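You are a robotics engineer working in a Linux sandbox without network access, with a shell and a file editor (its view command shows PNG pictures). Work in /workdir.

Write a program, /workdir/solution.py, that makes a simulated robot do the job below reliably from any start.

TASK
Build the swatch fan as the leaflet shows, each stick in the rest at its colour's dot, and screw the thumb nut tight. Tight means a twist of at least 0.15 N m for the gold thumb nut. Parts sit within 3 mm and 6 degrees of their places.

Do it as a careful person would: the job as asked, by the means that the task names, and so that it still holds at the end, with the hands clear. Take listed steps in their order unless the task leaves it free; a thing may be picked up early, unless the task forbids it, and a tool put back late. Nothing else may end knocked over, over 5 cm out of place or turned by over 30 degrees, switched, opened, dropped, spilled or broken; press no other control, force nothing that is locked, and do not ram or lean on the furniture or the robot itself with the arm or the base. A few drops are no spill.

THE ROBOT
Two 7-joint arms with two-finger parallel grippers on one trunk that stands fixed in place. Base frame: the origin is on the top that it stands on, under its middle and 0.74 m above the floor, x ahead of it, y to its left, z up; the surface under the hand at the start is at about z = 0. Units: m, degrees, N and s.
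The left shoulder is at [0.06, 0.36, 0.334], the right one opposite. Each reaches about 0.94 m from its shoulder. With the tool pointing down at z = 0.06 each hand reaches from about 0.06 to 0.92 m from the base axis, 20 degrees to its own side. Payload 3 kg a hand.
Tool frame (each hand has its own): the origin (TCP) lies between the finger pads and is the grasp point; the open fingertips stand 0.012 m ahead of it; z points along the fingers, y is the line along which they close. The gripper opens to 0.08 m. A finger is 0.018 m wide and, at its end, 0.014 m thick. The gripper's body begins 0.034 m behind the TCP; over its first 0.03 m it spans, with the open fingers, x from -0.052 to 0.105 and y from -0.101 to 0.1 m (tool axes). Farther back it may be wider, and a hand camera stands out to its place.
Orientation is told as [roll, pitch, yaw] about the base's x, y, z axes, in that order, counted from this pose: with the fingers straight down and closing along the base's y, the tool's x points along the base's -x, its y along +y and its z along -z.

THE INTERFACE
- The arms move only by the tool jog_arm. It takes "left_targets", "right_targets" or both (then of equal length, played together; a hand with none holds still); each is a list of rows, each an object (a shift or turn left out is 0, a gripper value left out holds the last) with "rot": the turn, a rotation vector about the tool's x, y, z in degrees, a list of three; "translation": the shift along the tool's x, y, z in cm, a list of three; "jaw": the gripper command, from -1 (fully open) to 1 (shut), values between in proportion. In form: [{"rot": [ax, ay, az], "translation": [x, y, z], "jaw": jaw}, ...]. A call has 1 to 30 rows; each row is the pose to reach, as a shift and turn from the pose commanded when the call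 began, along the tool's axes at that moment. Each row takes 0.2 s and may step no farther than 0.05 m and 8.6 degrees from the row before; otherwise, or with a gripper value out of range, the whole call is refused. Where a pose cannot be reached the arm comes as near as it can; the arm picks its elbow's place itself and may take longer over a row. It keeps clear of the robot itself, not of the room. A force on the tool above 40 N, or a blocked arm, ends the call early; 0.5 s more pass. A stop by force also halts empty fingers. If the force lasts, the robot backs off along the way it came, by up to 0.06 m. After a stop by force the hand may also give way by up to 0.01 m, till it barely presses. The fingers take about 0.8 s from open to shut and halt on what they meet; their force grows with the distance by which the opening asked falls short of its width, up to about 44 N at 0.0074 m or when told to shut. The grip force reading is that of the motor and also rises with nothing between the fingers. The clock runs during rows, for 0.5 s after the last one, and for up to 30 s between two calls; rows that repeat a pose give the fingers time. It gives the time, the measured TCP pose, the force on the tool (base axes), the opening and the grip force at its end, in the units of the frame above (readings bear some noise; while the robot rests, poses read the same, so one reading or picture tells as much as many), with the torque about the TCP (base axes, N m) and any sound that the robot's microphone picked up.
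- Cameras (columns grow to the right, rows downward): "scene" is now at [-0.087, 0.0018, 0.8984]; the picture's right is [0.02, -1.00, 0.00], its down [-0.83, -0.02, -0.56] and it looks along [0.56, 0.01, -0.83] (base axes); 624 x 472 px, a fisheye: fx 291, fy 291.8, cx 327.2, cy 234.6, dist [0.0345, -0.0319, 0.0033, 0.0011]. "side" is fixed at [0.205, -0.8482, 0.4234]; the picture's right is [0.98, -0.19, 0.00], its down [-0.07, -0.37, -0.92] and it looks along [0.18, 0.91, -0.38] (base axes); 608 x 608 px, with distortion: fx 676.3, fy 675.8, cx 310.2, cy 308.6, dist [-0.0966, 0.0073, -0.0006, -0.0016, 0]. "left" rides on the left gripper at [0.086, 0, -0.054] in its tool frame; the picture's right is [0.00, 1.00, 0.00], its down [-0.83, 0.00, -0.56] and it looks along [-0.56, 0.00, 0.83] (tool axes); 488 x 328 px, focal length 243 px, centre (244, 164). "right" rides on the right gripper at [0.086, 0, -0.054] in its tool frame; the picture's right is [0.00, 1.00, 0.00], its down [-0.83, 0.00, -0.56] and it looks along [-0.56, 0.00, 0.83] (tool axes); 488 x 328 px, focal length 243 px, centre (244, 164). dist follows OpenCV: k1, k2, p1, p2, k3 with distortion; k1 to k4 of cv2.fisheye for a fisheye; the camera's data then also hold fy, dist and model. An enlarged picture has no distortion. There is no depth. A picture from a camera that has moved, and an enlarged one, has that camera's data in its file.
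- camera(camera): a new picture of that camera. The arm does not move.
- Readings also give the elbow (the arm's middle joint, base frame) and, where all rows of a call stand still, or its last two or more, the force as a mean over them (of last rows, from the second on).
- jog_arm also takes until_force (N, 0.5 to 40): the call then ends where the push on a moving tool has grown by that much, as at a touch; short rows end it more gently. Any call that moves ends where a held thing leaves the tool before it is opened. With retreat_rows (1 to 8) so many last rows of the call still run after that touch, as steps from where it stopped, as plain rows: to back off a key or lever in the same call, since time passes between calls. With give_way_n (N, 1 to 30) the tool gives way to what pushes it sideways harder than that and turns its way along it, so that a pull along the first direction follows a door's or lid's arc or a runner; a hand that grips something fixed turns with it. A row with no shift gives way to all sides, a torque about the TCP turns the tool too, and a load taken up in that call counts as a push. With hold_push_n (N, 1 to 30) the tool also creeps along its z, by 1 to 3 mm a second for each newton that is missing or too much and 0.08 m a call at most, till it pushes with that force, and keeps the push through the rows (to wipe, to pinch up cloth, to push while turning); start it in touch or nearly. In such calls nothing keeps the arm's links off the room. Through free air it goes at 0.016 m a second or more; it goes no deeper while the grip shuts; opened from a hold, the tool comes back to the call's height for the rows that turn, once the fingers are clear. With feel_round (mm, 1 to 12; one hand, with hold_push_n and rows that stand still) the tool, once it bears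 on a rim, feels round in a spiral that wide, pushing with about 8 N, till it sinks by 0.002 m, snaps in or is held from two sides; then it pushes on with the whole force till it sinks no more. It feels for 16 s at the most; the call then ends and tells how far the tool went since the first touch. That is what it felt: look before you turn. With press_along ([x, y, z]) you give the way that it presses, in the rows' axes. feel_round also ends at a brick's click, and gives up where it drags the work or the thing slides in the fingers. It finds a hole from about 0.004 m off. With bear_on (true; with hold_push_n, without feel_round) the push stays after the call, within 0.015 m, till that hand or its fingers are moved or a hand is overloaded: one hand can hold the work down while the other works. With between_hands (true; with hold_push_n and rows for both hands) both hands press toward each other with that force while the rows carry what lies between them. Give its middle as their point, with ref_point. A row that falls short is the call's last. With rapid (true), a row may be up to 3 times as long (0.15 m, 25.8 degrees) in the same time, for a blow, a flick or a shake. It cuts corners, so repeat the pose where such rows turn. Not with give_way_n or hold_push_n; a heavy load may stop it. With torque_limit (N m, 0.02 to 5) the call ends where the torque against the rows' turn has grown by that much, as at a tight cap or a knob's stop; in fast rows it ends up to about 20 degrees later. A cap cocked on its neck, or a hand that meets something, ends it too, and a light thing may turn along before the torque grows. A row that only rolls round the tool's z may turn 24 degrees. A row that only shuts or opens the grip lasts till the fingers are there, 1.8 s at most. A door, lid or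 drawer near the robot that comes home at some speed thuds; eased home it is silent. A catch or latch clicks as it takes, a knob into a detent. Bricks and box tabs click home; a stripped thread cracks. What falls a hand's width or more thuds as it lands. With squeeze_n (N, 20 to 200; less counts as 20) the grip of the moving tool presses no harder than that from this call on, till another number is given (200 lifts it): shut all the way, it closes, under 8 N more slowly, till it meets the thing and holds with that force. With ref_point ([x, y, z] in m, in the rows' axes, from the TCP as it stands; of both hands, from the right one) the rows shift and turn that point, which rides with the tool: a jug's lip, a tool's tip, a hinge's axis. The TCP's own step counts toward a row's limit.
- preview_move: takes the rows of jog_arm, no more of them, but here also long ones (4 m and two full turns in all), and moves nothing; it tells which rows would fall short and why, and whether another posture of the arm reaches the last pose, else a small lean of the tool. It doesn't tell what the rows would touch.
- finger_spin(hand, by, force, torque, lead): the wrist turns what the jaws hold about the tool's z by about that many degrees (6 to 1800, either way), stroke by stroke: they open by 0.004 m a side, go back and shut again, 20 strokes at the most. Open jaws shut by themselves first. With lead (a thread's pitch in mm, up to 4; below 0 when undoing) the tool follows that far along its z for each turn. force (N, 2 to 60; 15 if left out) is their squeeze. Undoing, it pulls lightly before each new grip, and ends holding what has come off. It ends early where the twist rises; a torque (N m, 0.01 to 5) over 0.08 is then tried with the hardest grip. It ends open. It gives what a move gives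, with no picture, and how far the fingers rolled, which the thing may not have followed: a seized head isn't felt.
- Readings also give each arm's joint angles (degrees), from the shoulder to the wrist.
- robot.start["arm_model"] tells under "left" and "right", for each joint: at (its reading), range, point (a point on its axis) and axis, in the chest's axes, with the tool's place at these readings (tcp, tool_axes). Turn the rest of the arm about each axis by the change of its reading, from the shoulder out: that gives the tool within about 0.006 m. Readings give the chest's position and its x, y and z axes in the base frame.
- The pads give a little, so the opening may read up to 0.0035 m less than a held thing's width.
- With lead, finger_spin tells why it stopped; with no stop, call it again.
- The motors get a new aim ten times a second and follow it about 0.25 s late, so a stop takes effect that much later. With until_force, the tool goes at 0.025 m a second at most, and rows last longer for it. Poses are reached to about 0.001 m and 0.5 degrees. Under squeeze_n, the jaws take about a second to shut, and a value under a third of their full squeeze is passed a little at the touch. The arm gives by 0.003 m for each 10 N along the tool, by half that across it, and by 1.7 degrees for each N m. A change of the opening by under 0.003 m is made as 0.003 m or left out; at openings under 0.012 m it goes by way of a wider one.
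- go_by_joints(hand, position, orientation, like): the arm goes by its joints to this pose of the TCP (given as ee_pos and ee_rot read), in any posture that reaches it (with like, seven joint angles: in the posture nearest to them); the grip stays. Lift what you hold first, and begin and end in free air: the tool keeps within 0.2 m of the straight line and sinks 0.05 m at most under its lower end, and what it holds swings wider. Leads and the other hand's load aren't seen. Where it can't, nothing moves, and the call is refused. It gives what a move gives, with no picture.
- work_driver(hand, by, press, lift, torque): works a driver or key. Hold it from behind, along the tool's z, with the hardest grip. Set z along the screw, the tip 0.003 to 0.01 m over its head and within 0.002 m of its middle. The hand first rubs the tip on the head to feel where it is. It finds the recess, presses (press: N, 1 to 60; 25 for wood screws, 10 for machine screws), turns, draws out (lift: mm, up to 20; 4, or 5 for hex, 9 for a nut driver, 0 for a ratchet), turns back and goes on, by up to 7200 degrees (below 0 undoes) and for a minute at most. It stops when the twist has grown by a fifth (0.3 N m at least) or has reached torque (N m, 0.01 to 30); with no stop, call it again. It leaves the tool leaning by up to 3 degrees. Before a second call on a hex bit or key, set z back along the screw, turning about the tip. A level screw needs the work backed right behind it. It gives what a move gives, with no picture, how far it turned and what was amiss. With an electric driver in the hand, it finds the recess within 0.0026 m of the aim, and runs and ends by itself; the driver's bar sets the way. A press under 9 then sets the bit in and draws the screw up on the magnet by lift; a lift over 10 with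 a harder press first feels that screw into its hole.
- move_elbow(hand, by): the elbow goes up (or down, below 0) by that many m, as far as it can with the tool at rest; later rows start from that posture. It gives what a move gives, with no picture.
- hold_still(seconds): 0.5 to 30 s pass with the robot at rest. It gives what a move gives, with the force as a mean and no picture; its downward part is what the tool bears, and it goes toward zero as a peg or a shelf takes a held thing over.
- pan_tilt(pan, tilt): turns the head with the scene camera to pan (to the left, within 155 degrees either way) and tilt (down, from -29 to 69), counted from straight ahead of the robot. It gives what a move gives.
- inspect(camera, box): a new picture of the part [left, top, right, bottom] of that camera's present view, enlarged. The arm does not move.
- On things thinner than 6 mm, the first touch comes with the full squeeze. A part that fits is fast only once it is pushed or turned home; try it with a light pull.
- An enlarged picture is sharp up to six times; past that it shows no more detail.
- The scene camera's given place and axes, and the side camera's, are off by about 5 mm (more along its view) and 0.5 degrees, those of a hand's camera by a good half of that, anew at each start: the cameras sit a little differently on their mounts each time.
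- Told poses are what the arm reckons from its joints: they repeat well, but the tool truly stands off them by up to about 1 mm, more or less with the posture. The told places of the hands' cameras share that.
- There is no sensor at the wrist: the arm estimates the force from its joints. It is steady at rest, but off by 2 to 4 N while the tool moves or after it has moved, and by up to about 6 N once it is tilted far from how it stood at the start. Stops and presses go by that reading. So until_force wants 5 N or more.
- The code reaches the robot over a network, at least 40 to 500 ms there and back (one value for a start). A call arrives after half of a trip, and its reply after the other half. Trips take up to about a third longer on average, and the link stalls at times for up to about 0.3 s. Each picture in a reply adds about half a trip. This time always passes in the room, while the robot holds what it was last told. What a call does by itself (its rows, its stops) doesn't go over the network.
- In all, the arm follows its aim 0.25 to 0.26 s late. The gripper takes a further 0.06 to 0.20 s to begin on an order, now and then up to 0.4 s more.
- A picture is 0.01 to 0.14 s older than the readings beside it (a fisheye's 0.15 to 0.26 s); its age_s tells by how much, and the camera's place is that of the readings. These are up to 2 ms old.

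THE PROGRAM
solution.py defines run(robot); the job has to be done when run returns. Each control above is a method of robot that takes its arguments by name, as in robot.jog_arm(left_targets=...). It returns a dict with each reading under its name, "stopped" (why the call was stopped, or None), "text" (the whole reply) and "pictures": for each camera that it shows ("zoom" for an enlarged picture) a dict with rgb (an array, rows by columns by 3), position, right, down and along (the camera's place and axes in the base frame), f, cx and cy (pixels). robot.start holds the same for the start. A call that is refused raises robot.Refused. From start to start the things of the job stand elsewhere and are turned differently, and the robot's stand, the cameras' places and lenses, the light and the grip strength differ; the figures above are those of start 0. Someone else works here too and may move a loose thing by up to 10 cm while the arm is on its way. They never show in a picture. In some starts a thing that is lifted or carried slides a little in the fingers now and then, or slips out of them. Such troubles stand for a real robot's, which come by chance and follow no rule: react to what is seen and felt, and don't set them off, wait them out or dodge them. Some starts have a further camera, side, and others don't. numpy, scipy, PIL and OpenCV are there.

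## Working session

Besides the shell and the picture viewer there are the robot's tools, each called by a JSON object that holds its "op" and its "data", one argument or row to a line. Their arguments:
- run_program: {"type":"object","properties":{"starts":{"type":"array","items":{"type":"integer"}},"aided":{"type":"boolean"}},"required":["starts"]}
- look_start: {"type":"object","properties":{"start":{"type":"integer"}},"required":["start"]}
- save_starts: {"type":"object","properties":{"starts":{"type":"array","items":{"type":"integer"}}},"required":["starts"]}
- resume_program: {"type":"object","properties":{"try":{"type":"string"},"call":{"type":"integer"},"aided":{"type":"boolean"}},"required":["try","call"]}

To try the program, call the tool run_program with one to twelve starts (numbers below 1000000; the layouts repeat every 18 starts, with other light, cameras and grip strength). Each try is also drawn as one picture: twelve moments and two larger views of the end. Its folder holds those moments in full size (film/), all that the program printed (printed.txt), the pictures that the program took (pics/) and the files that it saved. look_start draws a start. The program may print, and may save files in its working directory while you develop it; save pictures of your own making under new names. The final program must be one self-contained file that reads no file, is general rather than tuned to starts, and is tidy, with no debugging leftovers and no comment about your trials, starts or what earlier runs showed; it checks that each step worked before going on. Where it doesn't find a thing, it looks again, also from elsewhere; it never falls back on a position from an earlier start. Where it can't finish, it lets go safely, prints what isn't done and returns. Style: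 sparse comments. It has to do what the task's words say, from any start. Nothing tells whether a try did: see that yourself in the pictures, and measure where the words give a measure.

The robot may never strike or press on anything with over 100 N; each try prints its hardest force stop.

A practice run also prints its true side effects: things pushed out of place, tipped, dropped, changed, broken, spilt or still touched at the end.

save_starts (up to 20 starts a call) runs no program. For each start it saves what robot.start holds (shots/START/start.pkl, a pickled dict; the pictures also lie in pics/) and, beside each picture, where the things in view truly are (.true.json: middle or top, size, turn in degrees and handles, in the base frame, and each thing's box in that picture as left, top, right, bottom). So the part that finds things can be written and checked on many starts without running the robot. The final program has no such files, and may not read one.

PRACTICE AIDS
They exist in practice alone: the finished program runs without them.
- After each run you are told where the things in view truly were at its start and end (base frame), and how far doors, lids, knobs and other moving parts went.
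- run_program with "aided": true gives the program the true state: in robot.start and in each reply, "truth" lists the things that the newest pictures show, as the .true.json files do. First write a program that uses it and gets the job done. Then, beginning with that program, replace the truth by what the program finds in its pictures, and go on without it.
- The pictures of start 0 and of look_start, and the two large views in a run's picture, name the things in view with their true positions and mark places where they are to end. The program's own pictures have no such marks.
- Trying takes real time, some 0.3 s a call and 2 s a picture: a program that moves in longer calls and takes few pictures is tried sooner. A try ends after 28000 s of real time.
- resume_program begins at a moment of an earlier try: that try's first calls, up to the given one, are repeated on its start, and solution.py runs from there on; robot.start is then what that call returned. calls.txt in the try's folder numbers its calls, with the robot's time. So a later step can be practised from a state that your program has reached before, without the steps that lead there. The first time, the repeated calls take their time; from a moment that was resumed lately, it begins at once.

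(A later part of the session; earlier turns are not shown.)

```bash
cd /workdir && sed -n 1,380p p3_job.py
```

```text
# ---------------------------------------------------------------- the job

TABLE = (60, -600), (430, 600)
STICK_TOP, NUT_TOP = 20.0, 22.0
NUT_DOWN = COLLAR_TOP + 7 * THICK + NUT_HIGH
NUT_START = NUT_DOWN + 6
NUT_HOLD = pose(0, 0, 1)
OUTLOOK = 170.0
OVERVIEWS = (0, 215, -20), (-70, 175, -25), (0, 175, -60), (70, 175, -25)
SPOTS = 20, 30, 40, 50, 60, 70, 78, 86, 112
LEANS = 0, 12, 22, 30
SIDEWAYS = np.array([25, 10, 0, 155, 110, 85, -78])  # joint angles of a level hand that points at the other one
PITCH = 1.0
TIGHT = 0.18  # N m, the 0.15 asked for and a margin for the reading


def stick_hold(lean, spot=70, depth=8):
    """The hand's pose relative to a stick's upper face, with the fingertips at a depth under it."""
    return pose(spot, 0, FINGER * np.cos(np.radians(lean)) + 9 * np.sin(np.radians(lean)) - depth, 0, lean)


def levelled(T):
    """The pose of a part's upper face, without its roll and any slight slope."""
    x, y, z, yaw, pitch, _ = parts_of(T @ face(T))
    return pose(x, y, z, yaw, pitch if abs(pitch) > 4 else 0)


def stick_width(spot):
    return WIDTH if spot < 96 else NAIL


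def free_depth(stick, lean, spot, points):
    """How far the fingertips can go under a stick's upper face, and what that leaves beyond the least that holds."""
    depth = min(headroom(levelled(stick) @ stick_hold(lean, spot, 0), stick_width(spot) + 5, points), 7)
    return depth, depth - 2 - abs(lean) / 10 - (3 if spot > 96 and face(stick) is OVER else 0)


def in_seat(stand, stick, index):
    marks = np.array([[0, 0, 0], [88, 0, 0]])
    return (np.abs(carry(inv(stand @ seat(index)) @ stick, marks) - marks) < [[2, 2, 10], [2, 4, 3.5]]).all()


def camera_correction(views, stands, covered):
    """How a hand's camera truly sits, from views of the stand at different turns of the hand."""
    model = stand_edges(covered)
    traces = [Trace(view, model, T, 1.5) for view, T in zip(views, stands)]
    weight = np.where(model[:, 5] == CHROMA, 1.0, 0.3)
    doubt = np.array([5, 5, 5, 0.35, 0.35, 0.35])

    def unpack(values):
        return pose(*values[:6] * doubt), pose(values[6], values[7], 0, values[8])

    def misses(values):
        correction, stand = unpack(values)
        return np.concatenate([t.residuals(stand, t.view.told @ correction) * weight[t.used] for t in traces])

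    values = np.r_[np.zeros(6), parts_of(stands[-1])[[0, 1, 3]]]
    values = least_squares(lambda v: np.r_[misses(v), v[:6]], values).x
    values = least_squares(lambda v: np.r_[soften(misses(v), 0.5), v[:6]], values).x
    return *unpack(values), np.percentile(np.abs(misses(values)), 80)


class Job:
    def __init__(self, robot):
        self.robot = robot
        self.arms = [Arm(robot, 'left'), Arm(robot, 'right')]
        self.places, self.homes = {}, {}
        self.seated = 0
        self.holder = self.load = self.held = self.hold = None
        self.tried, self.handled, self.strayed = Counter(), set(), set()

    # ------------------------------------------------------------ looking

    def notice(self, view):
        """Notes the rough places of the things in a view that aren't known yet."""
        found = {**find_sticks(view, *TABLE, THICK), **find_sticks(view, *TABLE, STICK_TOP)}
        found.update(nut=find_nut(view, *TABLE, NUT_TOP), stand=find_stand(view, self.seated, *TABLE))
        for name, T in found.items():
            if T is not None:
                x, y, _, yaw = parts_of(T)[:4]
                self.places.setdefault(name, pose(x, y, {'stand': 0, 'nut': NUT_TOP}.get(name, STICK_TOP), yaw) @ face(T))
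                self.homes.setdefault(name, levelled(self.places[name]))

    def locate(self, name):
        """The place of a thing. If unknown, it is sought with the head's camera and then with the hands'."""
        if name not in self.places:
            for arm in self.arms:
                arm.park()
            self.robot.pan_tilt(pan=0, tilt=66)
            for box in ([257, 180, 397, 320], [150, 180, 290, 320], [364, 180, 504, 320], [150, 130, 504, 340]):
                self.notice(View(self.robot.inspect(camera='scene', box=box)['pictures']['zoom']))
        for yaw, y in product((0, 180), (0, 200, 400, -200, -400)):
            if name in self.places:
                break
            outlook = pose(300, y, 200, yaw)
            arm = min(self.arms, key=lambda arm: arm.effort(outlook))
            self.bring(arm, outlook)
            self.notice(arm.look())
        if name not in self.places:
            raise Trouble(f'the {name} was not found')
        return self.places[name]

    def note(self, name, T):
        if T is None:
            self.places.pop(name, None)
            raise Trouble(f'the {name} is not where it was')
        self.places[name] = T
        return T

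    def see_stand(self, view):
        T = track_stand(view, self.places['stand'], self.seated, (8, 8, 5, 3, 0, 0))
        T = self.note('stand', find_stand(view, self.seated, *TABLE) if T is None else T)
        self.places['stand'] = pose(*parts_of(T)[:2], 0, parts_of(T)[3])
        return T

    def see_post(self, arm):
        guess = carry(self.places['stand'], [0, 0, POST_TOP])
        tip, clarity = find_post_tip(arm.look(guess), guess)
        if clarity < 0.3:
            raise Trouble('the post is not where it was')
        self.places['stand'][:2, 3] = tip[:2]

    def see_stick(self, view, colour):
        T = track_stick(view, self.places[colour], (5, 4, 3, 3, 3, 3), (8, 4, 2, 1))
        if T is None or stick_colour(view, T) != colour:
            T = {**find_sticks(view, *TABLE, THICK), **find_sticks(view, *TABLE, STICK_TOP)}.get(colour)
        return self.note(colour, T)

    def see_held_stick(self, view):
        """Measures how the stick lies in the fingers."""
        T = track_stick(view, view.hand @ self.held, (3, 1, 2, 2, 4, 0), (4, 2, 1), (56, 79))
        if T is None:
            T = track_stick(view, view.hand @ self.held, (8, 1, 10, 3, 10, 0), (12, 8, 4, 2, 1), (56, 79))
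        if T is None:
            raise Trouble('the stick is not seen in the fingers')
        self.held = inv(view.hand) @ T
        x, _, z, yaw, lean, _ = parts_of(inv(self.held))
        if not (66 < x < 74.5 and z < 14 and abs(yaw) < 5 and -5 < lean < 33):
            raise Trouble('the stick has slid in the fingers')
        return T

    def see_nut(self, *views):
        return self.note('nut', track_nut(views, self.places['nut'], (3, 3, 3, 0, 0, 0), (4, 2)))

    def overview(self, arm, yaw, height, ahead):
        middle = carry(self.locate('stand'), [50, 0, 0])
        self.bring(arm, pose(*middle[:2], height, yaw - 20 * arm.side) @ pose(ahead))
        return arm.look()

    def calibrate(self, arm):
        if arm.calibrated:
            return
        views, stands = [], []
        for outlook in OVERVIEWS:
            views.append(self.overview(arm, *outlook))
            stands.append(self.see_stand(views[-1]))
        correction, stand, miss = camera_correction(views, stands, self.seated)
        if miss > 0.8:
            raise Trouble(f'the views of the {arm.name} camera disagree')
        arm.learn_offset(views)
        arm.correction, arm.calibrated, self.places['stand'] = correction, True, stand

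    # ------------------------------------------------------------ handling

    def bring(self, arm, goal, posture=None):
        """Takes a hand to a pose over the table, with the other hand out of the way."""
        for other in self.arms:
            if other is not arm:
                other.park()
        if arm.parked:
            arm.travel(arm.gate)
        arm.rise(HOVER)
        arm.travel(goal, posture)

    def approach(self, arm, goal, look, height=HOVER):
        """Hovers over goal() and looks, till the goal stays where it is."""
        for _ in range(4):
            planned = goal()
            self.bring(arm, at_height(planned, height), arm.chain.easiest(planned)[1])
            look()
            if max(apart(at_height(planned, 0), at_height(goal(), 0))) < 15:
                return
        raise Trouble('the goal did not stay in place')

    def centre(self, goal, see):
        """Comes down on goal() till the held part is over the post, aiming off by what it missed before."""
        arm = self.holder
        for _ in range(5):
            arm.go(pose(z=8) @ goal(), 4)
            arm.go(goal(), 1.5, 2)
            miss = (see() - self.places['stand'])[:2, 3]
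            if np.linalg.norm(miss) < 0.45:
                break
            arm.aim = pose(*0.7 * miss) @ arm.aim
        return np.linalg.norm(miss) < 0.9

    def clutter(self, name):
        """Points on the tops of all that is known to lie around a part."""
        stand, place = self.locate('stand'), self.locate(name)
        plate = slab(np.eye(4), -BACK, RIM, RIM, PLATE_TOP)
        tops = [slab(pose(*place[:2, 3]), -240, 240, 240), slab(stand, -9, 9, 9, COLLAR_TOP),
                slab(stand, -3, 3, 3, POST_TOP), carry(stand, plate[np.hypot(plate[:, 0].clip(0), plate[:, 1]) < RIM])]
        for index, other in enumerate(ORDER + ['nut']):
            if index < 7:
                tops += [slab(stand @ seat(index) @ pose(y=y), 84, 92, 1.5, 3) for y in (-8.5, 8.5)]
            if index < 7 and other in self.homes:
                home = self.homes[other]
                tops += [slab(home, -25, 145, 27, -12), slab(home, 19, 25, 20, -THICK), slab(home, 85, 91, 20, -THICK)]
            T = stand @ seat(index) if index < self.seated else self.places.get(other)
            if other != name and T is not None:
                tops.append(slab(levelled(T), -8, 128, 7) if index < 7 else slab(T, -12, 12, 12))
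        return np.vstack(tops)

    def choose(self, name, options):
        """The option of least effort; those that were tried on this part count as harder."""
        choice = min(options, key=lambda option: options[option] + self.tried[name, option])
        self.tried[name, choice] += 1
        return choice

    def pinch(self, arm, name, hold, width):
        """Shuts the fingers on a part and lifts it."""
        opening = arm.opening
        held = inv(arm.pose) @ levelled(self.places[name]) @ face(self.places[name])
        arm.grip(0)
        if abs(arm.opening - width) > 2.5:
            arm.grip(opening)
            raise Trouble(f'the fingers did not close on the {name}')
        held[1, 3] = 0
        self.holder, self.load, self.held, self.hold = arm, name, held, hold
        if name not in self.handled | self.strayed:
            self.homes[name] = levelled(self.places[name])
        self.handled.add(name)
        arm.go(at_height(arm.aim, arm.aim[2, 3] + 40), 6)

    def release(self, opening):
        arm, self.holder = self.holder, None
        self.places[self.load] = arm.pose @ self.held
        arm.grip(opening)

    def put_back(self):
        """Lays the held part where it first was, or a stick in the slot of an earlier one."""
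        arm = self.holder
        names = ['nut'] if self.load == 'nut' else ORDER[self.seated::-1]
        home = min((self.homes[name] for name in names), key=lambda T: round(arm.effort(T @ self.hold) / 4))
        goal = home @ self.hold
        self.bring(arm, at_height(goal, HOVER), arm.chain.easiest(goal)[1])
        arm.go(at_height(goal, goal[2, 3] + 30), 10, until_force=7)
        arm.move(goal, 2, until_force=6)
        self.release(arm.opening + 8)
        self.places[self.load] = home @ face(self.held)
        self.strayed.discard(self.load)
        arm.rise(HOVER, 8)

    def recover(self):
        """Gets clear after a failed step, with empty hands."""
        if self.holder:
            self.holder.grip(0)
            if self.holder.opening < 2:
                self.release(20)
                self.strayed.add(self.load)
                del self.places[self.load]
        for arm in self.arms:
            if arm.shut and arm is not self.holder:
                arm.grip(arm.opening + 10)
            arm.rise(HOVER, 5)
        if self.holder:
            self.put_back()

    # ------------------------------------------------------------ sticks

    def take_stick(self, index):
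        colour = ORDER[index]
        ends = levelled(self.locate(colour)), self.locate('stand') @ seat(index)
        arm, lean = self.choose(colour, {(arm, lean): sum(arm.effort(T @ stick_hold(lean)) for T in ends) + lean / 40
                                         for arm in self.arms for lean in LEANS})
        self.calibrate(arm)

        def grasp():
            return levelled(self.places[colour]) @ stick_hold(lean)

        arm.grip(20)
        self.approach(arm, grasp, lambda: self.see_stick(arm.look(), colour))
        planned = grasp()
        if face(self.places[colour]) is OVER or abs(self.places[colour][2, 3] - STICK_TOP) > 8:
            self.strayed.add(colour)
            raise Trouble(f'the {colour} stick does not lie face up on the rails')
        arm.go(at_height(planned, planned[2, 3] + 30))
        self.see_stick(arm.look(), colour)
        if max(apart(planned, grasp())) > 10:
            raise Trouble(f'the {colour} stick has moved')
        arm.move(grasp(), 3, until_force=7)
        self.see_stick(arm.look(), colour)
        if (np.abs(parts_of(inv(grasp()) @ arm.pose)[:4]) > [4, 3.5, 6.5, 5]).any():
            self.strayed.add(colour)
            raise Trouble(f'the fingers did not get round the {colour} stick')
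        self.pinch(arm, colour, stick_hold(lean), WIDTH - 1)

    def seat_stick(self, index):
        arm, low = self.holder, seat(index)[2, 3]

        def over(z):
            return self.places['stand'] @ at_height(seat(index), z) @ inv(self.held)

        def look():
            view = arm.look()
            self.see_held_stick(view)
            self.see_stand(view)

        def stick():
            return self.see_held_stick(arm.look())

        stick()
        self.approach(arm, lambda: over(low), look)
        above = POST_TOP + THICK + 4
        for _ in range(4):
            planned = over(above)
            arm.go(at_height(planned, planned[2, 3] + 6) @ pose(0, 16), 10, 2)
            look()
            if max(apart(planned, over(above))) > 10:
                raise Trouble('the stand has moved')
            self.see_post(arm)
            if not self.centre(lambda: over(above), stick):
                continue
            arm.move(over(POST_TOP - 2), 1, until_force=6)
            eye = (stick() - self.places['stand'])[:3, 3]
            if np.hypot(*eye[:2]) < 1.8 and eye[2] < POST_TOP + 1:
                break
            arm.rise(over(above)[2, 3] + 3, 2)
        else:
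            raise Trouble('the eye did not go over the post')
        if not arm.move(over(low), 1.5, until_force=6):
            arm.move(over(low), 1, until_force=6)
        if not in_seat(self.places['stand'], stick(), index):
            raise Trouble('the stick did not go down into its rest')
        self.release(15)

    def check_stick(self, arm, index):
        goal = self.places['stand'] @ seat(index) @ self.hold
        arm.rise(goal[2, 3] + 45, 5)
        for height, yaw in ((45, 0), (80, 0), (70, 20), (70, -20)):
            arm.move(at_height(goal, goal[2, 3] + height) @ pose(yaw=yaw))
            view = arm.look()
            stand = track_stand(view, self.places['stand'], index + 1, (4, 4, 3, 2, 0, 0))
            stand = self.places['stand'] if stand is None else stand
            T = track_stick(view, stand @ seat(index), (2, 2, 2, 2, 2, 0), (3, 2, 1))
            if T is not None and stick_colour(view, T) == ORDER[index] and in_seat(stand, T, index):
                return
        raise Trouble('the stick is not in its rest')

    def add_stick(self):
        index = self.seated
        if ORDER[index] in self.strayed:
            self.fetch(ORDER[index])
            self.check_fan()
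        self.take_stick(index)
        arm = self.holder
        self.seat_stick(index)
        self.check_stick(arm, index)
        self.seated += 1

    # ------------------------------------------------------------ strayed sticks

    def study(self, colour):
        """Looks at a stick and at the stand from above. Tells whether the stick shows a face."""
        for arm in self.arms:
            self.calibrate(arm)
        rough = self.locate(colour)
        outlooks = {(arm, turn): at_height(levelled(rough) @ pose(60, 0, 0, turn), HOVER + 20) for arm in self.arms
                    for turn in (0, 180)}
        arm, turn = self.choose(colour + ' view', {key: key[0].effort(T) + key[1] / 90 for key, T in outlooks.items()})
        self.bring(arm, outlooks[arm, turn])
        try:
            self.see_stick(arm.look(), colour)
        except Trouble:
            return apart(self.locate(colour), rough)[0] > 15 and self.study(colour)
        return abs(self.places[colour][2, 2]) > 0.7

    def plan_pinch(self, colour, points):
```

```bash
cd /workdir && sed -n 380,700p p3_job.py; cat dev.py drops.py mkresume.py build.sh det.sh brief.sh
```

```text
    def plan_pinch(self, colour, points):
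        """The efforts of those holds on a stick that leave the fingers room."""
        stick, options = self.places[colour], {}
        for lean, spot in product((0, 12, -12), SPOTS):
            depth, spare = free_depth(stick, lean, spot, points)
            for arm in self.arms if spare > 0 else ():
                effort = arm.effort(levelled(stick) @ stick_hold(lean, spot, depth))
                if effort < 15:
                    options[arm, lean, spot] = (effort + abs(lean) / 8 + abs(spot - 60) / 30 + 2 / (spare + 0.5)
                                                + 10 * self.tried[colour, spot])
        return options

    def drag(self, colour, points, on_edge):
        """Draws a stick with a fingertip to where the fingers have room. One that stands on edge falls over."""
        stick = levelled(self.places[colour])
        level = pose(*stick[:3, 3], parts_of(stick)[3])
        points = points[(points[:, 2] > 0) & (np.linalg.norm(points - carry(stick, [60, 0, 0]), axis=1) < 240)]
        ways = [(20, 90), (20, -90)] if on_edge else product((30, 60, 90, 120), range(0, 360, 45))
        options, starts = {}, {}
        for length, heading in ways:
            shift = length * (level @ pose(yaw=heading))[:3, 0]
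            along = [points - part * shift for part in np.linspace(0, 1, length // 10 + 1)]
            x, y, z = carry(inv(stick), np.vstack(along)).T
            snags = np.sum((x > -8) & (x < 128) & (np.abs(y) < 6) & (z > -2) & (z < 12))
            spare = max(free_depth(stick, 0, spot, along[-1])[1] for spot in SPOTS[:-1])
            for spot, turn in product((0, 30, 60, 90), range(0, 360, 90)):
                T = starts[spot, turn] = pose(*carry(stick, [spot, 0, 0]), parts_of(level)[3] + turn) @ pose(z=FINGER)
                room = min(headroom(T, 0, near) for near in along)
                pull = (spot - 60) / 60 * np.cos(np.radians(heading))
                options[spot, turn, length, heading] = (
                    crowding(T) + crowding(pose(*shift) @ T) + 20 * (room < 0) + 20 * (spare < 0.5 and not on_edge)
                    + min(snags / 10, 15) + length / 60 - pull + 3 * self.tried[colour, 'drag', heading])
        best = sorted(options, key=options.get)[:16]
        arm, spot, turn, length, heading = self.choose(colour + ' drag', {
            (arm, *key): options[key] + arm.effort(starts[key[:2]]) for arm in self.arms for key in best})
        self.tried[colour, 'drag', heading] += 1
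        start = starts[spot, turn]
        arm.grip(0)
        self.bring(arm, at_height(start, HOVER), arm.chain.easiest(start)[1])
        arm.move(pose(z=25) @ start, 5, until_force=7)
        arm.move(pose(z=-25) @ start, 2, until_force=6)
        arm.move(pose(*length * (level @ pose(yaw=heading))[:3, 0]) @ arm.aim, 4, hold_push_n=5)
        arm.aim = arm.pose
        arm.rise(HOVER, 8)
        del self.places[colour]

    def fetch(self, colour):
        """Brings a strayed stick back to a slot on a board, face up."""
        for _ in range(3):
            flat = self.study(colour)
            points = self.clutter(colour)
            options = self.plan_pinch(colour, points) if flat else {}
            if min(options.values(), default=99) < 15:
                break
            self.drag(colour, points, not flat)
        else:
            raise Trouble(f'the fingers have no room round the {colour} stick')
        arm, lean, spot = self.choose(colour, options)
        self.tried[colour, spot] += 1

        def hold():
            return stick_hold(lean, spot, max(free_depth(self.places[colour], lean, spot, points)[0], 2.5))

        def grasp():
            return levelled(self.places[colour]) @ hold()

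        def look():
            T = track_stick(arm.look(), self.places[colour], (3, 3, 3, 2, 3, 3), (5, 3, 2, 1))
            if T is not None:
                self.places[colour] = T

        arm.grip(stick_width(spot) + 5)
        self.approach(arm, grasp, look)
        arm.go(grasp() @ pose(z=35), 5, until_force=7)
        look()
        arm.move(grasp(), 1.5, until_force=6)
        if parts_of(inv(levelled(self.places[colour]) @ stick_hold(lean, spot, 0)) @ arm.pose)[2] > -1:
            raise Trouble(f'the fingers did not get round the {colour} stick')
        self.pinch(arm, colour, hold(), stick_width(spot) - 1)
        if face(self.held) is OVER:
            self.turn_over()
        self.put_back()

    def turn_over(self):
        """Passes a stick that is held face down to the other hand, which meets it from its label's side."""
        giver, taker = sorted(self.arms, key=lambda arm: arm is not self.holder)
        spot = self.hold[0, 3] + (-33 if self.hold[0, 3] > 57 else 33)
        hold = stick_hold(0, spot, 7)
        stick = pose(340 - self.hold[0, 3] / 2 - spot / 2, 0, 220, roll=-90 * taker.side)
        meeting = {giver: stick @ inv(self.held), taker: stick @ hold}
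        back = {arm: pose(y=60 * arm.side) @ goal for arm, goal in meeting.items()}
        taker.grip(26)
        giver.rise(HOVER)
        try:
            for arm in meeting:
                arm.travel(pose(y=150 * arm.side) @ arm.gate)
                arm.travel(back[arm], SIDEWAYS)
            giver.go(meeting[giver], 10)
            taker.go(giver.pose @ self.held @ hold, 5, until_force=7)
            taker.grip(0)
            if abs(taker.opening - WIDTH + 1) > 2.5:
                taker.grip(26)
                raise Trouble('the other hand did not get hold of the stick')
            self.holder, self.hold, self.held = taker, hold, inv(hold)
            giver.grip(26)
        finally:
            for arm in meeting:
                arm.move(pose(y=50 * arm.side) @ arm.aim, 8)
            for arm in meeting:
                arm.travel(pose(y=150 * arm.side) @ arm.gate)
                arm.travel(arm.rest)

    # ------------------------------------------------------------ nut

    def take_nut(self):
        nut = self.locate('nut')
        rails = parts_of(min((self.homes[name] for name in ORDER), key=lambda T: apart(T, nut)[0]))[3]
        setting = {arm: self.plan_setting(arm)[0] for arm in self.arms}
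        arm, turn = self.choose('nut', {
            (arm, turn): arm.effort(pose(*nut[:3, 3], rails + turn)) + setting[arm] + (1.5 if turn % 180 else 0)
            for arm in self.arms for turn in range(0, 360, 45)})
        self.calibrate(arm)
        hold = pose(yaw=rails + turn) @ NUT_HOLD

        def grasp():
            return self.places['nut'] @ hold

        def close_up():
            return arm.look(self.places['nut'][:3, 3], 4)

        arm.grip(36)
        self.approach(arm, grasp, lambda: self.note('nut', find_nut(arm.look(), *TABLE, NUT_TOP)))
        high = close_up()
        self.see_nut(high)
        arm.go(grasp() @ pose(z=25), 8)
        self.see_nut(high, close_up())
        arm.move(grasp(), 2, until_force=7)
        self.see_nut(close_up())
        if (np.abs(parts_of(inv(grasp()) @ arm.pose)[:3]) > [2.5, 4, 5]).any():
            raise Trouble('the fingers did not get round the nut')
        self.pinch(arm, 'nut', hold, NUT_WIDE - 1)

    def see_held_nut(self):
        arm = self.holder
        guess = pose(*(arm.pose @ self.held)[:3, 3], parts_of(arm.pose)[3])
        view = arm.look(guess[:3, 3], 4)
        T = track_nut([view], guess, (3, 0.5, 1, 0, 0, 0), (4, 2))
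        if T is None:
            raise Trouble('the nut is not seen in the fingers')
        self.held = inv(view.hand) @ T
        return T

    def plan_setting(self, arm):
        """The effort and the yaw of the easiest hand pose over the post."""
        post = self.places['stand'][:2, 3]
        return min((round(arm.effort(pose(*post, NUT_DOWN, yaw) @ pose(7)), 1), abs(yaw), yaw)
                   for yaw in range(-180, 180, 30))[::2]

    def set_nut(self):
        """Sets the held nut on the post, down to where the thread begins."""
        arm = self.holder
        self.see_held_nut()
        yaw = self.plan_setting(arm)[1]

        def over(z):
            return pose(*self.places['stand'][:2, 3], z, yaw) @ pose(*-self.held[:3, 3])

        self.approach(arm, lambda: over(NUT_DOWN), lambda: self.see_stand(arm.look()), OUTLOOK)
        for _ in range(3):
            arm.go(over(83) @ pose(14), 8, 2)
            self.see_held_nut()
            self.see_post(arm)
            if not self.centre(lambda: over(POST_TOP + NUT_HIGH + 4), self.see_held_nut):
                continue
            arm.move(over(NUT_START - 1), 0.7, until_force=6)
            if arm.pose[2, 3] > over(NUT_START + 2)[2, 3]:
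                arm.roll(-30, 2, 3)
                arm.move(over(NUT_START - 1), 1.5, until_force=6)
            nut = self.see_held_nut()[:3, 3] - self.places['stand'][:3, 3]
            if np.hypot(*nut[:2]) < 2.5 and nut[2] < NUT_START + 2:
                self.release(34)
                arm.rise(HOVER, 8)
                return
            arm.rise(over(83)[2, 3], 3)
        raise Trouble('the nut did not go over the post')

    def plan_strokes(self, arm):
        """The effort, first yaw and sweep of the longest free clockwise stroke over the post."""
        T = pose(*self.places['stand'][:2, 3], NUT_DOWN, -100 * arm.side)
        strain, joints = arm.chain.easiest(T)
        yaws = arm.side * (np.arange(arm.chain.low[6] + 25, arm.chain.high[6] - 25, 10) - joints[6])
        free = [yaw for yaw in yaws if crowding(T @ pose(yaw=yaw)) < 1]
        strokes = [(first, sweep) for first in free for sweep in range(60, 201, 10)
                   if sum(first - sweep - 1 < yaw <= first for yaw in free) > sweep / 10]
        if not strokes:
            return np.inf, 0, 0
        first, sweep = min(strokes, key=lambda s: abs(s[0] - s[1] / 2 - yaws.mean()) / 20 - s[1])
        return strain + 400 / sweep, first - 100 * arm.side, sweep

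    def see_nut_on_post(self, *views):
        """The pose of the nut on the post, or None."""
        for z in (NUT_DOWN + 3, NUT_START, NUT_DOWN, POST_TOP + NUT_HIGH):
            T = track_nut(views, at_height(self.places['stand'], z), (0.6, 0.6, 2, 0, 0, 0), (3, 2))
            if T is not None:
                return T
        return None

    def drive_nut(self):
        """Runs the nut down in long strokes and tightens it in short ones. Tells whether it was on the post."""
        plans = {arm: self.plan_strokes(arm) for arm in self.arms}
        arm = self.choose('strokes', {arm: plans[arm][0] + 0.5 * arm.parked for arm in self.arms})
        _, yaw, sweep = plans[arm]
        if not sweep:
            raise Trouble('there is no room to turn the nut')
        self.calibrate(arm)

        def over(z):
            return pose(*self.places['stand'][:2, 3], z, yaw)

        def close_up():
            return arm.look(over(NUT_DOWN + 3)[:3, 3], 4)

        arm.grip(34)
        self.approach(arm, lambda: over(NUT_DOWN), lambda: self.see_stand(arm.look()), OUTLOOK)
        arm.go(over(88), 8)
        first = close_up()
        arm.roll(-sweep)
        nut = self.see_nut_on_post(first, close_up())
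        if nut is None:
            return False
        self.places['stand'][:2, 3] = nut[:2, 3]
        arm.roll(sweep, step=20)
        snug, twists = False, []
        for stroke in range(70):
            arm.go(over(max(nut[2, 3], NUT_DOWN) + 1.5), 3)
            arm.grip(0, squeeze_n=35)
            if abs(arm.opening - NUT_WIDE + 1) > 2.5:
                raise Trouble('the fingers did not close on the nut')
            # The knurl grips best at one angle in every 30 degrees, so short strokes differ in length.
            turn = 30 + 13 * stroke % 30 if snug else sweep
            free = arm.roll(-turn, turn / 360 * PITCH, settle=0, **({} if snug else {'torque_limit': 0.3}))
            loaded = arm.twist
            arm.grip(34)
            twists.append(loaded - arm.twist)
            arm.roll((yaw - parts_of(arm.aim)[3] + 20) % 360 - 20, step=20)
            if not snug or twists[-1] >= TIGHT:
                nut = self.see_nut_on_post(close_up())
            if nut is None:
                raise Trouble('the nut is not seen on the post')
            down = nut[2, 3] < NUT_DOWN + 1
            snug = down and (snug or not free or twists[-1] > 0.07)
            if sum(twist >= TIGHT for twist in twists) >= 2:
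                if not down:
                    raise Trouble('the nut is tight before it is down')
                arm.rise(HOVER, 8)
                return True
        raise Trouble('the nut did not get tight')

    def add_nut(self):
        """A nut that has been picked up before is first looked for on the post."""
        if 'nut' in self.handled and self.drive_nut():
            return
        self.take_nut()
        self.set_nut()
        if not self.drive_nut():
            raise Trouble('the nut is not seen on the post')

    # ------------------------------------------------------------ all of it

    def check_fan(self):
        """Looks for the label of each seated stick in its place. The work goes back to the first that isn't there."""
        arm = min(self.arms, key=lambda arm: (arm.parked, not arm.calibrated))
        unseen = list(range(self.seated))
        for outlook in OVERVIEWS:
            if unseen:
                view = self.overview(arm, *outlook)
                stand = self.see_stand(view)
                unseen = [index for index in unseen if stick_colour(view, stand @ seat(index)) != ORDER[index]]
        if unseen:
            for colour in ORDER[unseen[0]:self.seated]:
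                self.strayed.add(colour)
                self.places.pop(colour, None)
            self.seated = unseen[0]
            raise Trouble(f'the {ORDER[self.seated]} stick is not seen in its rest')

    def persist(self, part, step, *args):
        for _ in range(14):
            try:
                return step(*args)
            except (Trouble, self.robot.Refused) as trouble:
                print(f'{part}: {trouble}')
            with suppress(Trouble, self.robot.Refused):
                self.recover()
        raise Trouble(f'the {part} is not in place, nor what comes after it')

    def work(self):
        for arm in self.arms:
            arm.rise(HIGH)
            arm.move(arm.rest, 35)
        try:
            while self.seated < 7:
                self.persist(f'{ORDER[self.seated]} stick', self.add_stick)
            self.persist('nut', self.add_nut)
            self.check_fan()
            print('The fan is built and the nut is tight.')
        except (Trouble, self.robot.Refused) as trouble:
            print(f'Not done: {trouble}.')
        for arm in self.arms:
            with suppress(Trouble, self.robot.Refused):
                arm.park()


def run(robot):
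    Job(robot).work()


# ================================================================ dev harness
import pickle, traceback
np.set_printoptions(precision=2, suppress=True, linewidth=170)
LOG = []
import builtins
DETAIL = []
def print(*a, **k):
    line = ' '.join(str(x) for x in a); DETAIL.append(line)
    if not line.startswith(('  ', 'CHOOSE')) or 'heard' in line: builtins.print(line[:200])
ARM_MODEL = {'left': {'at': [25.87, 15.21, 4.44, 101.84, -1.31, 63.01, 30.79], 'range': [[-164.0, 164.0], [-99.0, 99.0], [-164.0, 164.0], [6.0, 174.0], [-164.0, 164.0], [-33.0, 179.0], [-209.0, 119.0]], 'point': [[0.06, 0.36, 0.0], [0.06, 0.36, 0.0], [0.1346, 0.3238, 0.305], [0.2032, 0.2834, 0.2834], [0.5304, 0.091, 0.1825], [0.5304, 0.091, 0.1825], [0.606, 0.046, 0.0755]], 'axis': [[0.0, 0.0, -1.0], [0.4363, 0.8998, 0.0], [-0.2361, 0.1145, -0.965], [0.5023, 0.8645, -0.0203], [-0.7657, 0.4556, 0.454], [0.5113, 0.8594, 0.0001], [0.0002, -0.0002, 1.0]], 'slides': [False, False, False, False, False, False, False], 'tcp': [0.606, 0.046, -0.0245], 'tool_axes': [[-1.0, -0.0006, 0.0002], [-0.0006, 1.0, 0.0002], [-0.0002, 0.0002, -1.0]]}, 'right': {'at': [-1.0, -40.21, -1.16, 156.46, -0.99, 63.82, -1.47], 'range': [[-164.0, 164.0], [-99.0, 99.0], [-164.0, 164.0], [6.0, 174.0], [-164.0, 164.0], [-33.0, 179.0], [-209.0, 119.0]], 'point': [[0.06, -0.36, 0.0], [0.06, -0.36, 0.0], [-0.144, -0.3564, 0.2414], [-0.081, -0.3592, 0.2946], [0.2997, -0.3705, 0.1987], [0.2997, -0.3705, 0.1987], [0.3875, -0.373, 0.0916]], 'axis': [[0.0, 0.0, 1.0], [0.0174, 0.9998, 0.0], [-0.6454, 0.0113, 0.7637], [0.0329, 0.9994, 0.0131], [0.8965, -0.0237, -0.4424], [0.0253, 0.9997, -0.0024], [-0.0014, -0.0023, -1.0]], 'slides': [False, False, False, False, False, False, False], 'tcp': [0.3874, -0.3732, -0.0084], 'tool_axes':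 [[-1.0, -0.0004, 0.0014], [-0.0004, 1.0, -0.0023], [-0.0014, -0.0023, -1.0]]}}
class Spy:
    def __init__(s, r): s._r = r; s.start = {'arm_model': ARM_MODEL, **r.start}; s.Refused = r.Refused; s.n = 0
    def __getattr__(s, name):
        f = getattr(s._r, name)
        def call(**kw):
            s.n += 1
            try: r = f(**kw)
            except s.Refused as e:
                print('  #', s.n, name, 'REFUSED', str(e)[:200]); raise
            s.last = r
            h = kw.get('hand') or next((k[:-8] for k in kw if k.endswith('_targets')), None)
            if h and (VERBOSE and name!='go_by_joints' or r['stopped'] or name == 'finger_spin'):
                print('  #', s.n, name, h, r['t'], r[h+'_ee_pos'], r[h+'_ee_rot'], r[h+'_joint angles'] if name=='go_by_joints' else '', 'F', r[h+'_force'], r[h+'_opening'], r[h+'_grasp_force'], (r['stopped'] or '')[:150])
            if name == 'finger_spin' or 'sound' in r['text'].lower() or 'heard' in r['text'].lower(): print('     TEXT', ' | '.join(l for l in r['text'].split('\n') if not l.startswith(('left_','right_','chest','head','t:')))[:600])
            return r
        return call
VERBOSE = False
def trace(owner, name, show):
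    f = owner[name] if isinstance(owner, dict) else getattr(owner, name)
    def g(*a, **k):
        r = f(*a, **k); show(r, *a); return r
    owner.__setitem__(name, g) if isinstance(owner, dict) else setattr(owner, name, g)
P = lambda T: None if T is None else parts_of(T)
def keep(view, tag, **k):
    LOG.append(dict(tag=tag, n=SPY.n, told=view.told, camera=view.camera, f=view.f, middle=view.middle, rgb=cv2.imencode('.png', view.rgb.astype(np.uint8))[1] if tag in ('look', 'notice') else None, hand=getattr(view,'hand',None), last_row=view.last_row, **k))
trace(Job, 'see_stand', lambda r, j, v, *a: (print('   stand', SPY.n, P(r)[:4]), keep(v, 'stand', T=r, seated=j.seated)))
trace(Job, 'see_stick', lambda r, j, v, *a: (print('   stick', SPY.n, P(r)), keep(v, 'stick', T=r)))
trace(Job, 'see_held_stick', lambda r, j, v, *a: (print('   held', SPY.n, P(inv(j.held))[:5], 'eye', r[:3, 3] - j.places.get('stand', np.eye(4))[:3, 3]), keep(v, 'held', T=r)))
trace(globals(), 'find_post_tip', lambda r, v, g: (print('   tip', SPY.n, r[0] - g, round(r[1], 2)), keep(v, 'tip', guess=g, r=r)))
trace(globals(), 'camera_correction', lambda r, *a: print('   calib', P(r[0]), P(r[1])[:4], r[2]))
trace(globals(), 'in_seat', lambda r, S, T, i: print('   in_seat', SPY.n, r, (carry(inv(S @ seat(i)) @ T, [[0, 0, 0], [88, 0, 0]]) - [[0, 0, 0], [88, 0, 0]]).ravel()))
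trace(Arm, 'learn_offset', lambda r, a, v: print('   offset', a.name, a.offset, a.mount[:3, 3]))
trace(Job, 'centre', lambda r, j, *a: print('   centred', SPY.n, r))
trace(Job, 'notice', lambda r, j, v: (print('   notice', SPY.n, {k: P(T)[[0, 1, 3]].round().astype(int).tolist() for k, T in j.places.items()}), keep(v, 'notice')))
trace(Job, 'choose', lambda r, j, n, o: print('CHOOSE', n, *((r[0].name, '/'.join(map(str, r[1:]))) if isinstance(r, tuple) else (r.name,)), {(k[0].name[0] + '/'.join(map(str, k[1:])) if isinstance(k, tuple) else k.name): round(float(v), 1) for k, v in o.items() if v < 20}))
trace(Job, 'plan_strokes', lambda r, j, a: print('   strokes', a.name, round(r[0], 1), r[1:]))
trace(Job, 'see_nut', lambda r, j, *v: print('   nut', SPY.n, P(r)[:3], 'in hand', P(inv(v[-1].hand) @ r)[:3]))
trace(Job, 'see_held_nut', lambda r, j: print('   held nut', SPY.n, P(j.held)[:3], r[:3, 3] - j.places['stand'][:3, 3]))
trace(Job, 'pinch', lambda r, j, a, *k: print('   pinch', SPY.n, a.opening, SPY.last[a.name + '_grasp_force']))
trace(Job, 'see_nut_on_post', lambda r, j, *v: print('   nut on post', SPY.n, None if r is None else r[:3, 3] - j.places['stand'][:3, 3]))
trace(Arm, 'arrived', lambda r, a, reply, goal: r or a.stopped or print('  # SHORT', SPY.n, a.name, P(goal), P(a.pose), a.joints))
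trace(Arm, 'swing', lambda r, a, T, q: r and np.abs(a.joints - q).max() > 12 and print('  # POSTURE', SPY.n, a.name, q.round(), a.joints.round()))
_grip = Arm.grip
def grip(a, opening, **k):
    t = a.twist; _grip(a, opening, **k)
    if opening == 34: print('   twist', SPY.n, round(t - a.twist, 2))
Arm.grip = grip
trace(Arm, 'look', lambda v, a, *r: keep(v, 'look'))
_run = run
def run(robot):
    global SPY
    SPY = Spy(robot)
    try: _run(SPY)
    except Exception: print(traceback.format_exc())
    print('END t', SPY.last.get('t'), 'calls', SPY.n)
    pickle.dump(LOG, open('log.pkl', 'wb')); open('detail.txt', 'w').write('\n'.join(DETAIL) + '\n')


# ================================================================ dev: let go on purpose, to test the recovery
PER_STICK, PER_NUT = 1, 2
NDROP, RNG = Counter(), {}
def let_go(j, goal):
    rng = RNG.setdefault(0, np.random.default_rng(int(1e4 * abs(j.robot.start['left_ee_pos'][0] + j.robot.start['right_ee_pos'][1])) + 1))
    arm = j.holder; NDROP[j.load] += 1
    arm.rise(HOVER)
    goal = at_height(goal, HOVER); part = rng.uniform(0, 1)
    joints = arm.joints + (arm.chain.easiest(goal)[1] - arm.joints) * part
    T = at_height(arm.chain.forward(joints)[0], HOVER); T[0, 3] = min(T[0, 3], max(goal[0, 3], arm.pose[0, 3]))
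    arm.travel(T, joints)
    way = goal[:3, 3] - T[:3, 3]; way = way / (np.linalg.norm(way) + 1e-6) * min(np.linalg.norm(way), rng.uniform(0, 60))
    arm.jog(pose(*way) @ T, T[:3, :3].T @ way, np.zeros(3), 3, 2, {'jaw': 0})
    print('TEST DROP', j.load, 'call', SPY.n, round(part, 2), P(T @ j.held)[:4].round())
    arm.grip(0)
    raise Trouble('let go for the test')
_seat, _set = Job.seat_stick, Job.set_nut
def seat_stick(j, index):
    if NDROP[j.load] < PER_STICK: let_go(j, j.places['stand'] @ seat(index) @ j.hold)
    return _seat(j, index)
def set_nut(j):
    if NDROP['nut'] < PER_NUT: let_go(j, pose(*j.places['stand'][:2, 3], 100, j.plan_setting(j.holder)[1]))
    return _set(j)
Job.seat_stick, Job.set_nut = seat_stick, set_nut
trace(Job, 'turn_over', lambda r, j: print('turned over', SPY.n))
trace(Job, 'put_back', lambda r, j: print('put back', SPY.n))
"""usage: mkresume.py RUN:COLOUR[:k] ...  builds solution.py that resumes after the (k-th) test drop of that part"""
import sys,re,subprocess
subprocess.run(['./build.sh'])
from lay import *
cases={}
for a in sys.argv[1:]:
    run,colour,*k=a.split(':'); s=int(run.split('start')[1]); txt=open(f'runs/{run}/detail.txt').read()
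    m=list(re.finditer(rf'TEST DROP {colour} call (\d+)',txt))[int(k[0]) if k else 0]
    n=int(m.group(1))-txt[:m.start()].count('REFUSED')+1
    t=float(open(f'runs/{run}/calls.txt').read().split('\n')[n-1].split()[1])
    L=layout(s%18); cases[t]=(colour,{k:parts_of(L[k]).round(1).tolist() for k in ORDER+['nut'] if k in L})
    print(run,colour,'call',n,'t',t)
subprocess.run(['./build.sh','dev'])
open('solution.py','a').write(f'''
CASES = {cases!r}
VERBOSE = True
def _run(robot):
    colour, homes = CASES[min(CASES, key=lambda t: abs(t - robot.start['t']))]
    j = Job(robot); j.seated = (ORDER + ['nut']).index(colour)
    j.homes = {{k: pose(*v) for k, v in homes.items()}}; j.strayed.add(colour); j.handled.add(colour)
    for a in j.arms: a.rise(HOVER)
    try: j.persist(colour, j.add_stick if colour != 'nut' else j.add_nut)
    except Trouble as e: print('FAILED', e)
trace(Job, 'turn_over', lambda r, j: print('turned over', SPY.n))
trace(Job, 'put_back', lambda r, j: print('put back', SPY.n))
trace(Job, 'drag', lambda r, j, *a: print('dragged', SPY.n))
''')
#!/bin/bash
cd /workdir; cat p1_see.py p2_arm.py p3_job.py > solution.py
[ "$1" = dev ] && cat dev.py >> solution.py
python3 -c "import solution"
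#!/bin/bash
grep -v "notice\|POSTURE\|  stand\|calib\|offset\|  held\|  tip\|centred\|in_seat" /workdir/runs/$1/detail.txt | sed 's/ {.*//; s/stopped in row/row/; s/(\(left\|right\) hand): the force on the tool//; s/; the command.*//; s/TEXT.*heard/heard/' | cut -c1-170
#!/bin/bash
for d in /workdir/runs/$1; do echo "=== $(basename $d)"; grep -v "^   \(held\|in_seat [0-9]* True\|stand\|stick\|tip\|notice\|nut\|twist\|strokes\|calib\|pinch\)" $d/detail.txt | sed 's/ {.*}//; s/the commanded pose.*//' | cut -c1-${2:-230} | awk '/^CHOOSE/{printf "[%s %s %s] ",$2,$3,$4; c=1; next}{if(c)print ""; c=0; print}'; grep "^   pinch" $d/detail.txt | head -1; grep "^   twist" $d/detail.txt | awk '{printf "%s ",$3}'; echo; done
```

```bash
cd /workdir && for f in p1_see p2_arm p3_job; do cp $f.py ${f%%_*}_v29.bak; done; ls runs | tail -30; cat lay.py vl.py sheet.py
```

```text
018_start6
019_start14
020_start6
021_start14
021_start15
021_start5
021_start7
022_start14
022_start5
023_start19
023_start20
023_start26
023_start27
023_start28
023_start34
023_start35
023_start7
024_start34
025_start34
026_start1
026_start10
026_start12
026_start16
026_start17
026_start2
026_start8
026_start9
027_start8
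028_start1
029_start10
import json,glob,pickle,numpy as np
from solution import *
np.set_printoptions(precision=2,suppress=True,linewidth=200)
def layout(s):
    f=sorted(glob.glob(f'shots/{s}/pics/*.true.json')); out={}
    for g in f:
        T=json.load(open(g)); T=T if isinstance(T,list) else T.get('things',T)
        for t in T:
            n=t['name']; c=np.array(t['centre'])*1000
            if n=='swatch stand': out['stand']=pose(c[0],c[1],0,t['yaw']+90)@pose(-52.7)
            elif 'stick' in n: out[n.split()[0]]=pose(c[0],c[1],20,t['yaw']+90)@pose(-59.5)
            elif 'nut' in n: out['nut']=pose(c[0],c[1],22)
            elif 'leaflet' in n: out['leaflet']=pose(c[0],c[1],0,t['yaw']+90)
    return out
def chains(s):
    st=pickle.load(open(f'shots/{s}/start.pkl','rb')); return Chain(st,'left',1),Chain(st,'right',-1)
import pickle,numpy as np
from solution import *
def mk(e):
    t=e['told']; v=View(dict(right=t[:3,0],down=t[:3,1],along=t[:3,2],position=t[:3,3]/1000,f=e['f'],cx=e['middle'][0]+.5,cy=e['middle'][1]+.5,rgb=e['rgb']))
    v.camera=e['camera']; v.hand=e['hand']; v.last_row=e['last_row']; return v
def load(run):
    L=pickle.load(open(f'runs/{run}/log.pkl','rb')); ims={}
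    for e in L:
        if e['rgb'] is not None:
            if e['rgb'].ndim<3: e['rgb']=cv2.imdecode(e['rgb'],1)
            ims[e['n']]=e['rgb']
    for e in L:
        if e['rgb'] is None: e['rgb']=ims[max(n for n in ims if n<=e['n'])]
    return L
def looks(run): return {e['n']:mk(e) for e in load(run) if e['tag'] in ('look','notice')}
def draw(v,model,T,reach=1,scale=2):
    im=cv2.resize(v.rgb.astype(np.uint8),None,fx=scale,fy=scale).copy(); t=Trace(v,model,T,reach); ok=t.matched(T,.5)
    for p,q,o in zip(v.project(carry(T,t.points)),t.found,ok):
        cv2.circle(im,tuple(int(x) for x in (p+.5)*scale),2,(0,255,0) if o else (255,0,0),-1)
    return im[...,::-1]
np.set_printoptions(precision=2,suppress=True,linewidth=170)
import pickle,sys,numpy as np,cv2
run,out=sys.argv[1],sys.argv[2]; cols=int(sys.argv[3]); sel=sys.argv[4:]
from vl import load
L=load(run)
def want(e):
    for s in sel:
        if s==e['tag']: return True
        if s[0].isdigit():
            a,*b=s.split('-'); b=b[0] if b else a
            if int(a)<=e['n']<=int(b): return True
seen=set();ims=[]
for e in sorted(L,key=lambda e:(e['n'],e['tag']=='look')):
    if want(e) and e['n'] not in seen:
        seen.add(e['n']); im=cv2.resize(e['rgb'],(488,328)).copy(); cv2.putText(im,f"{e['n']} {e['tag']}",(5,20),0,.6,(255,255,0),2); ims.append(im)
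while len(ims)%cols: ims.append(0*ims[0])
cv2.imwrite(out,np.vstack([np.hstack(ims[i:i+cols]) for i in range(0,len(ims),cols)])[...,::-1])
```

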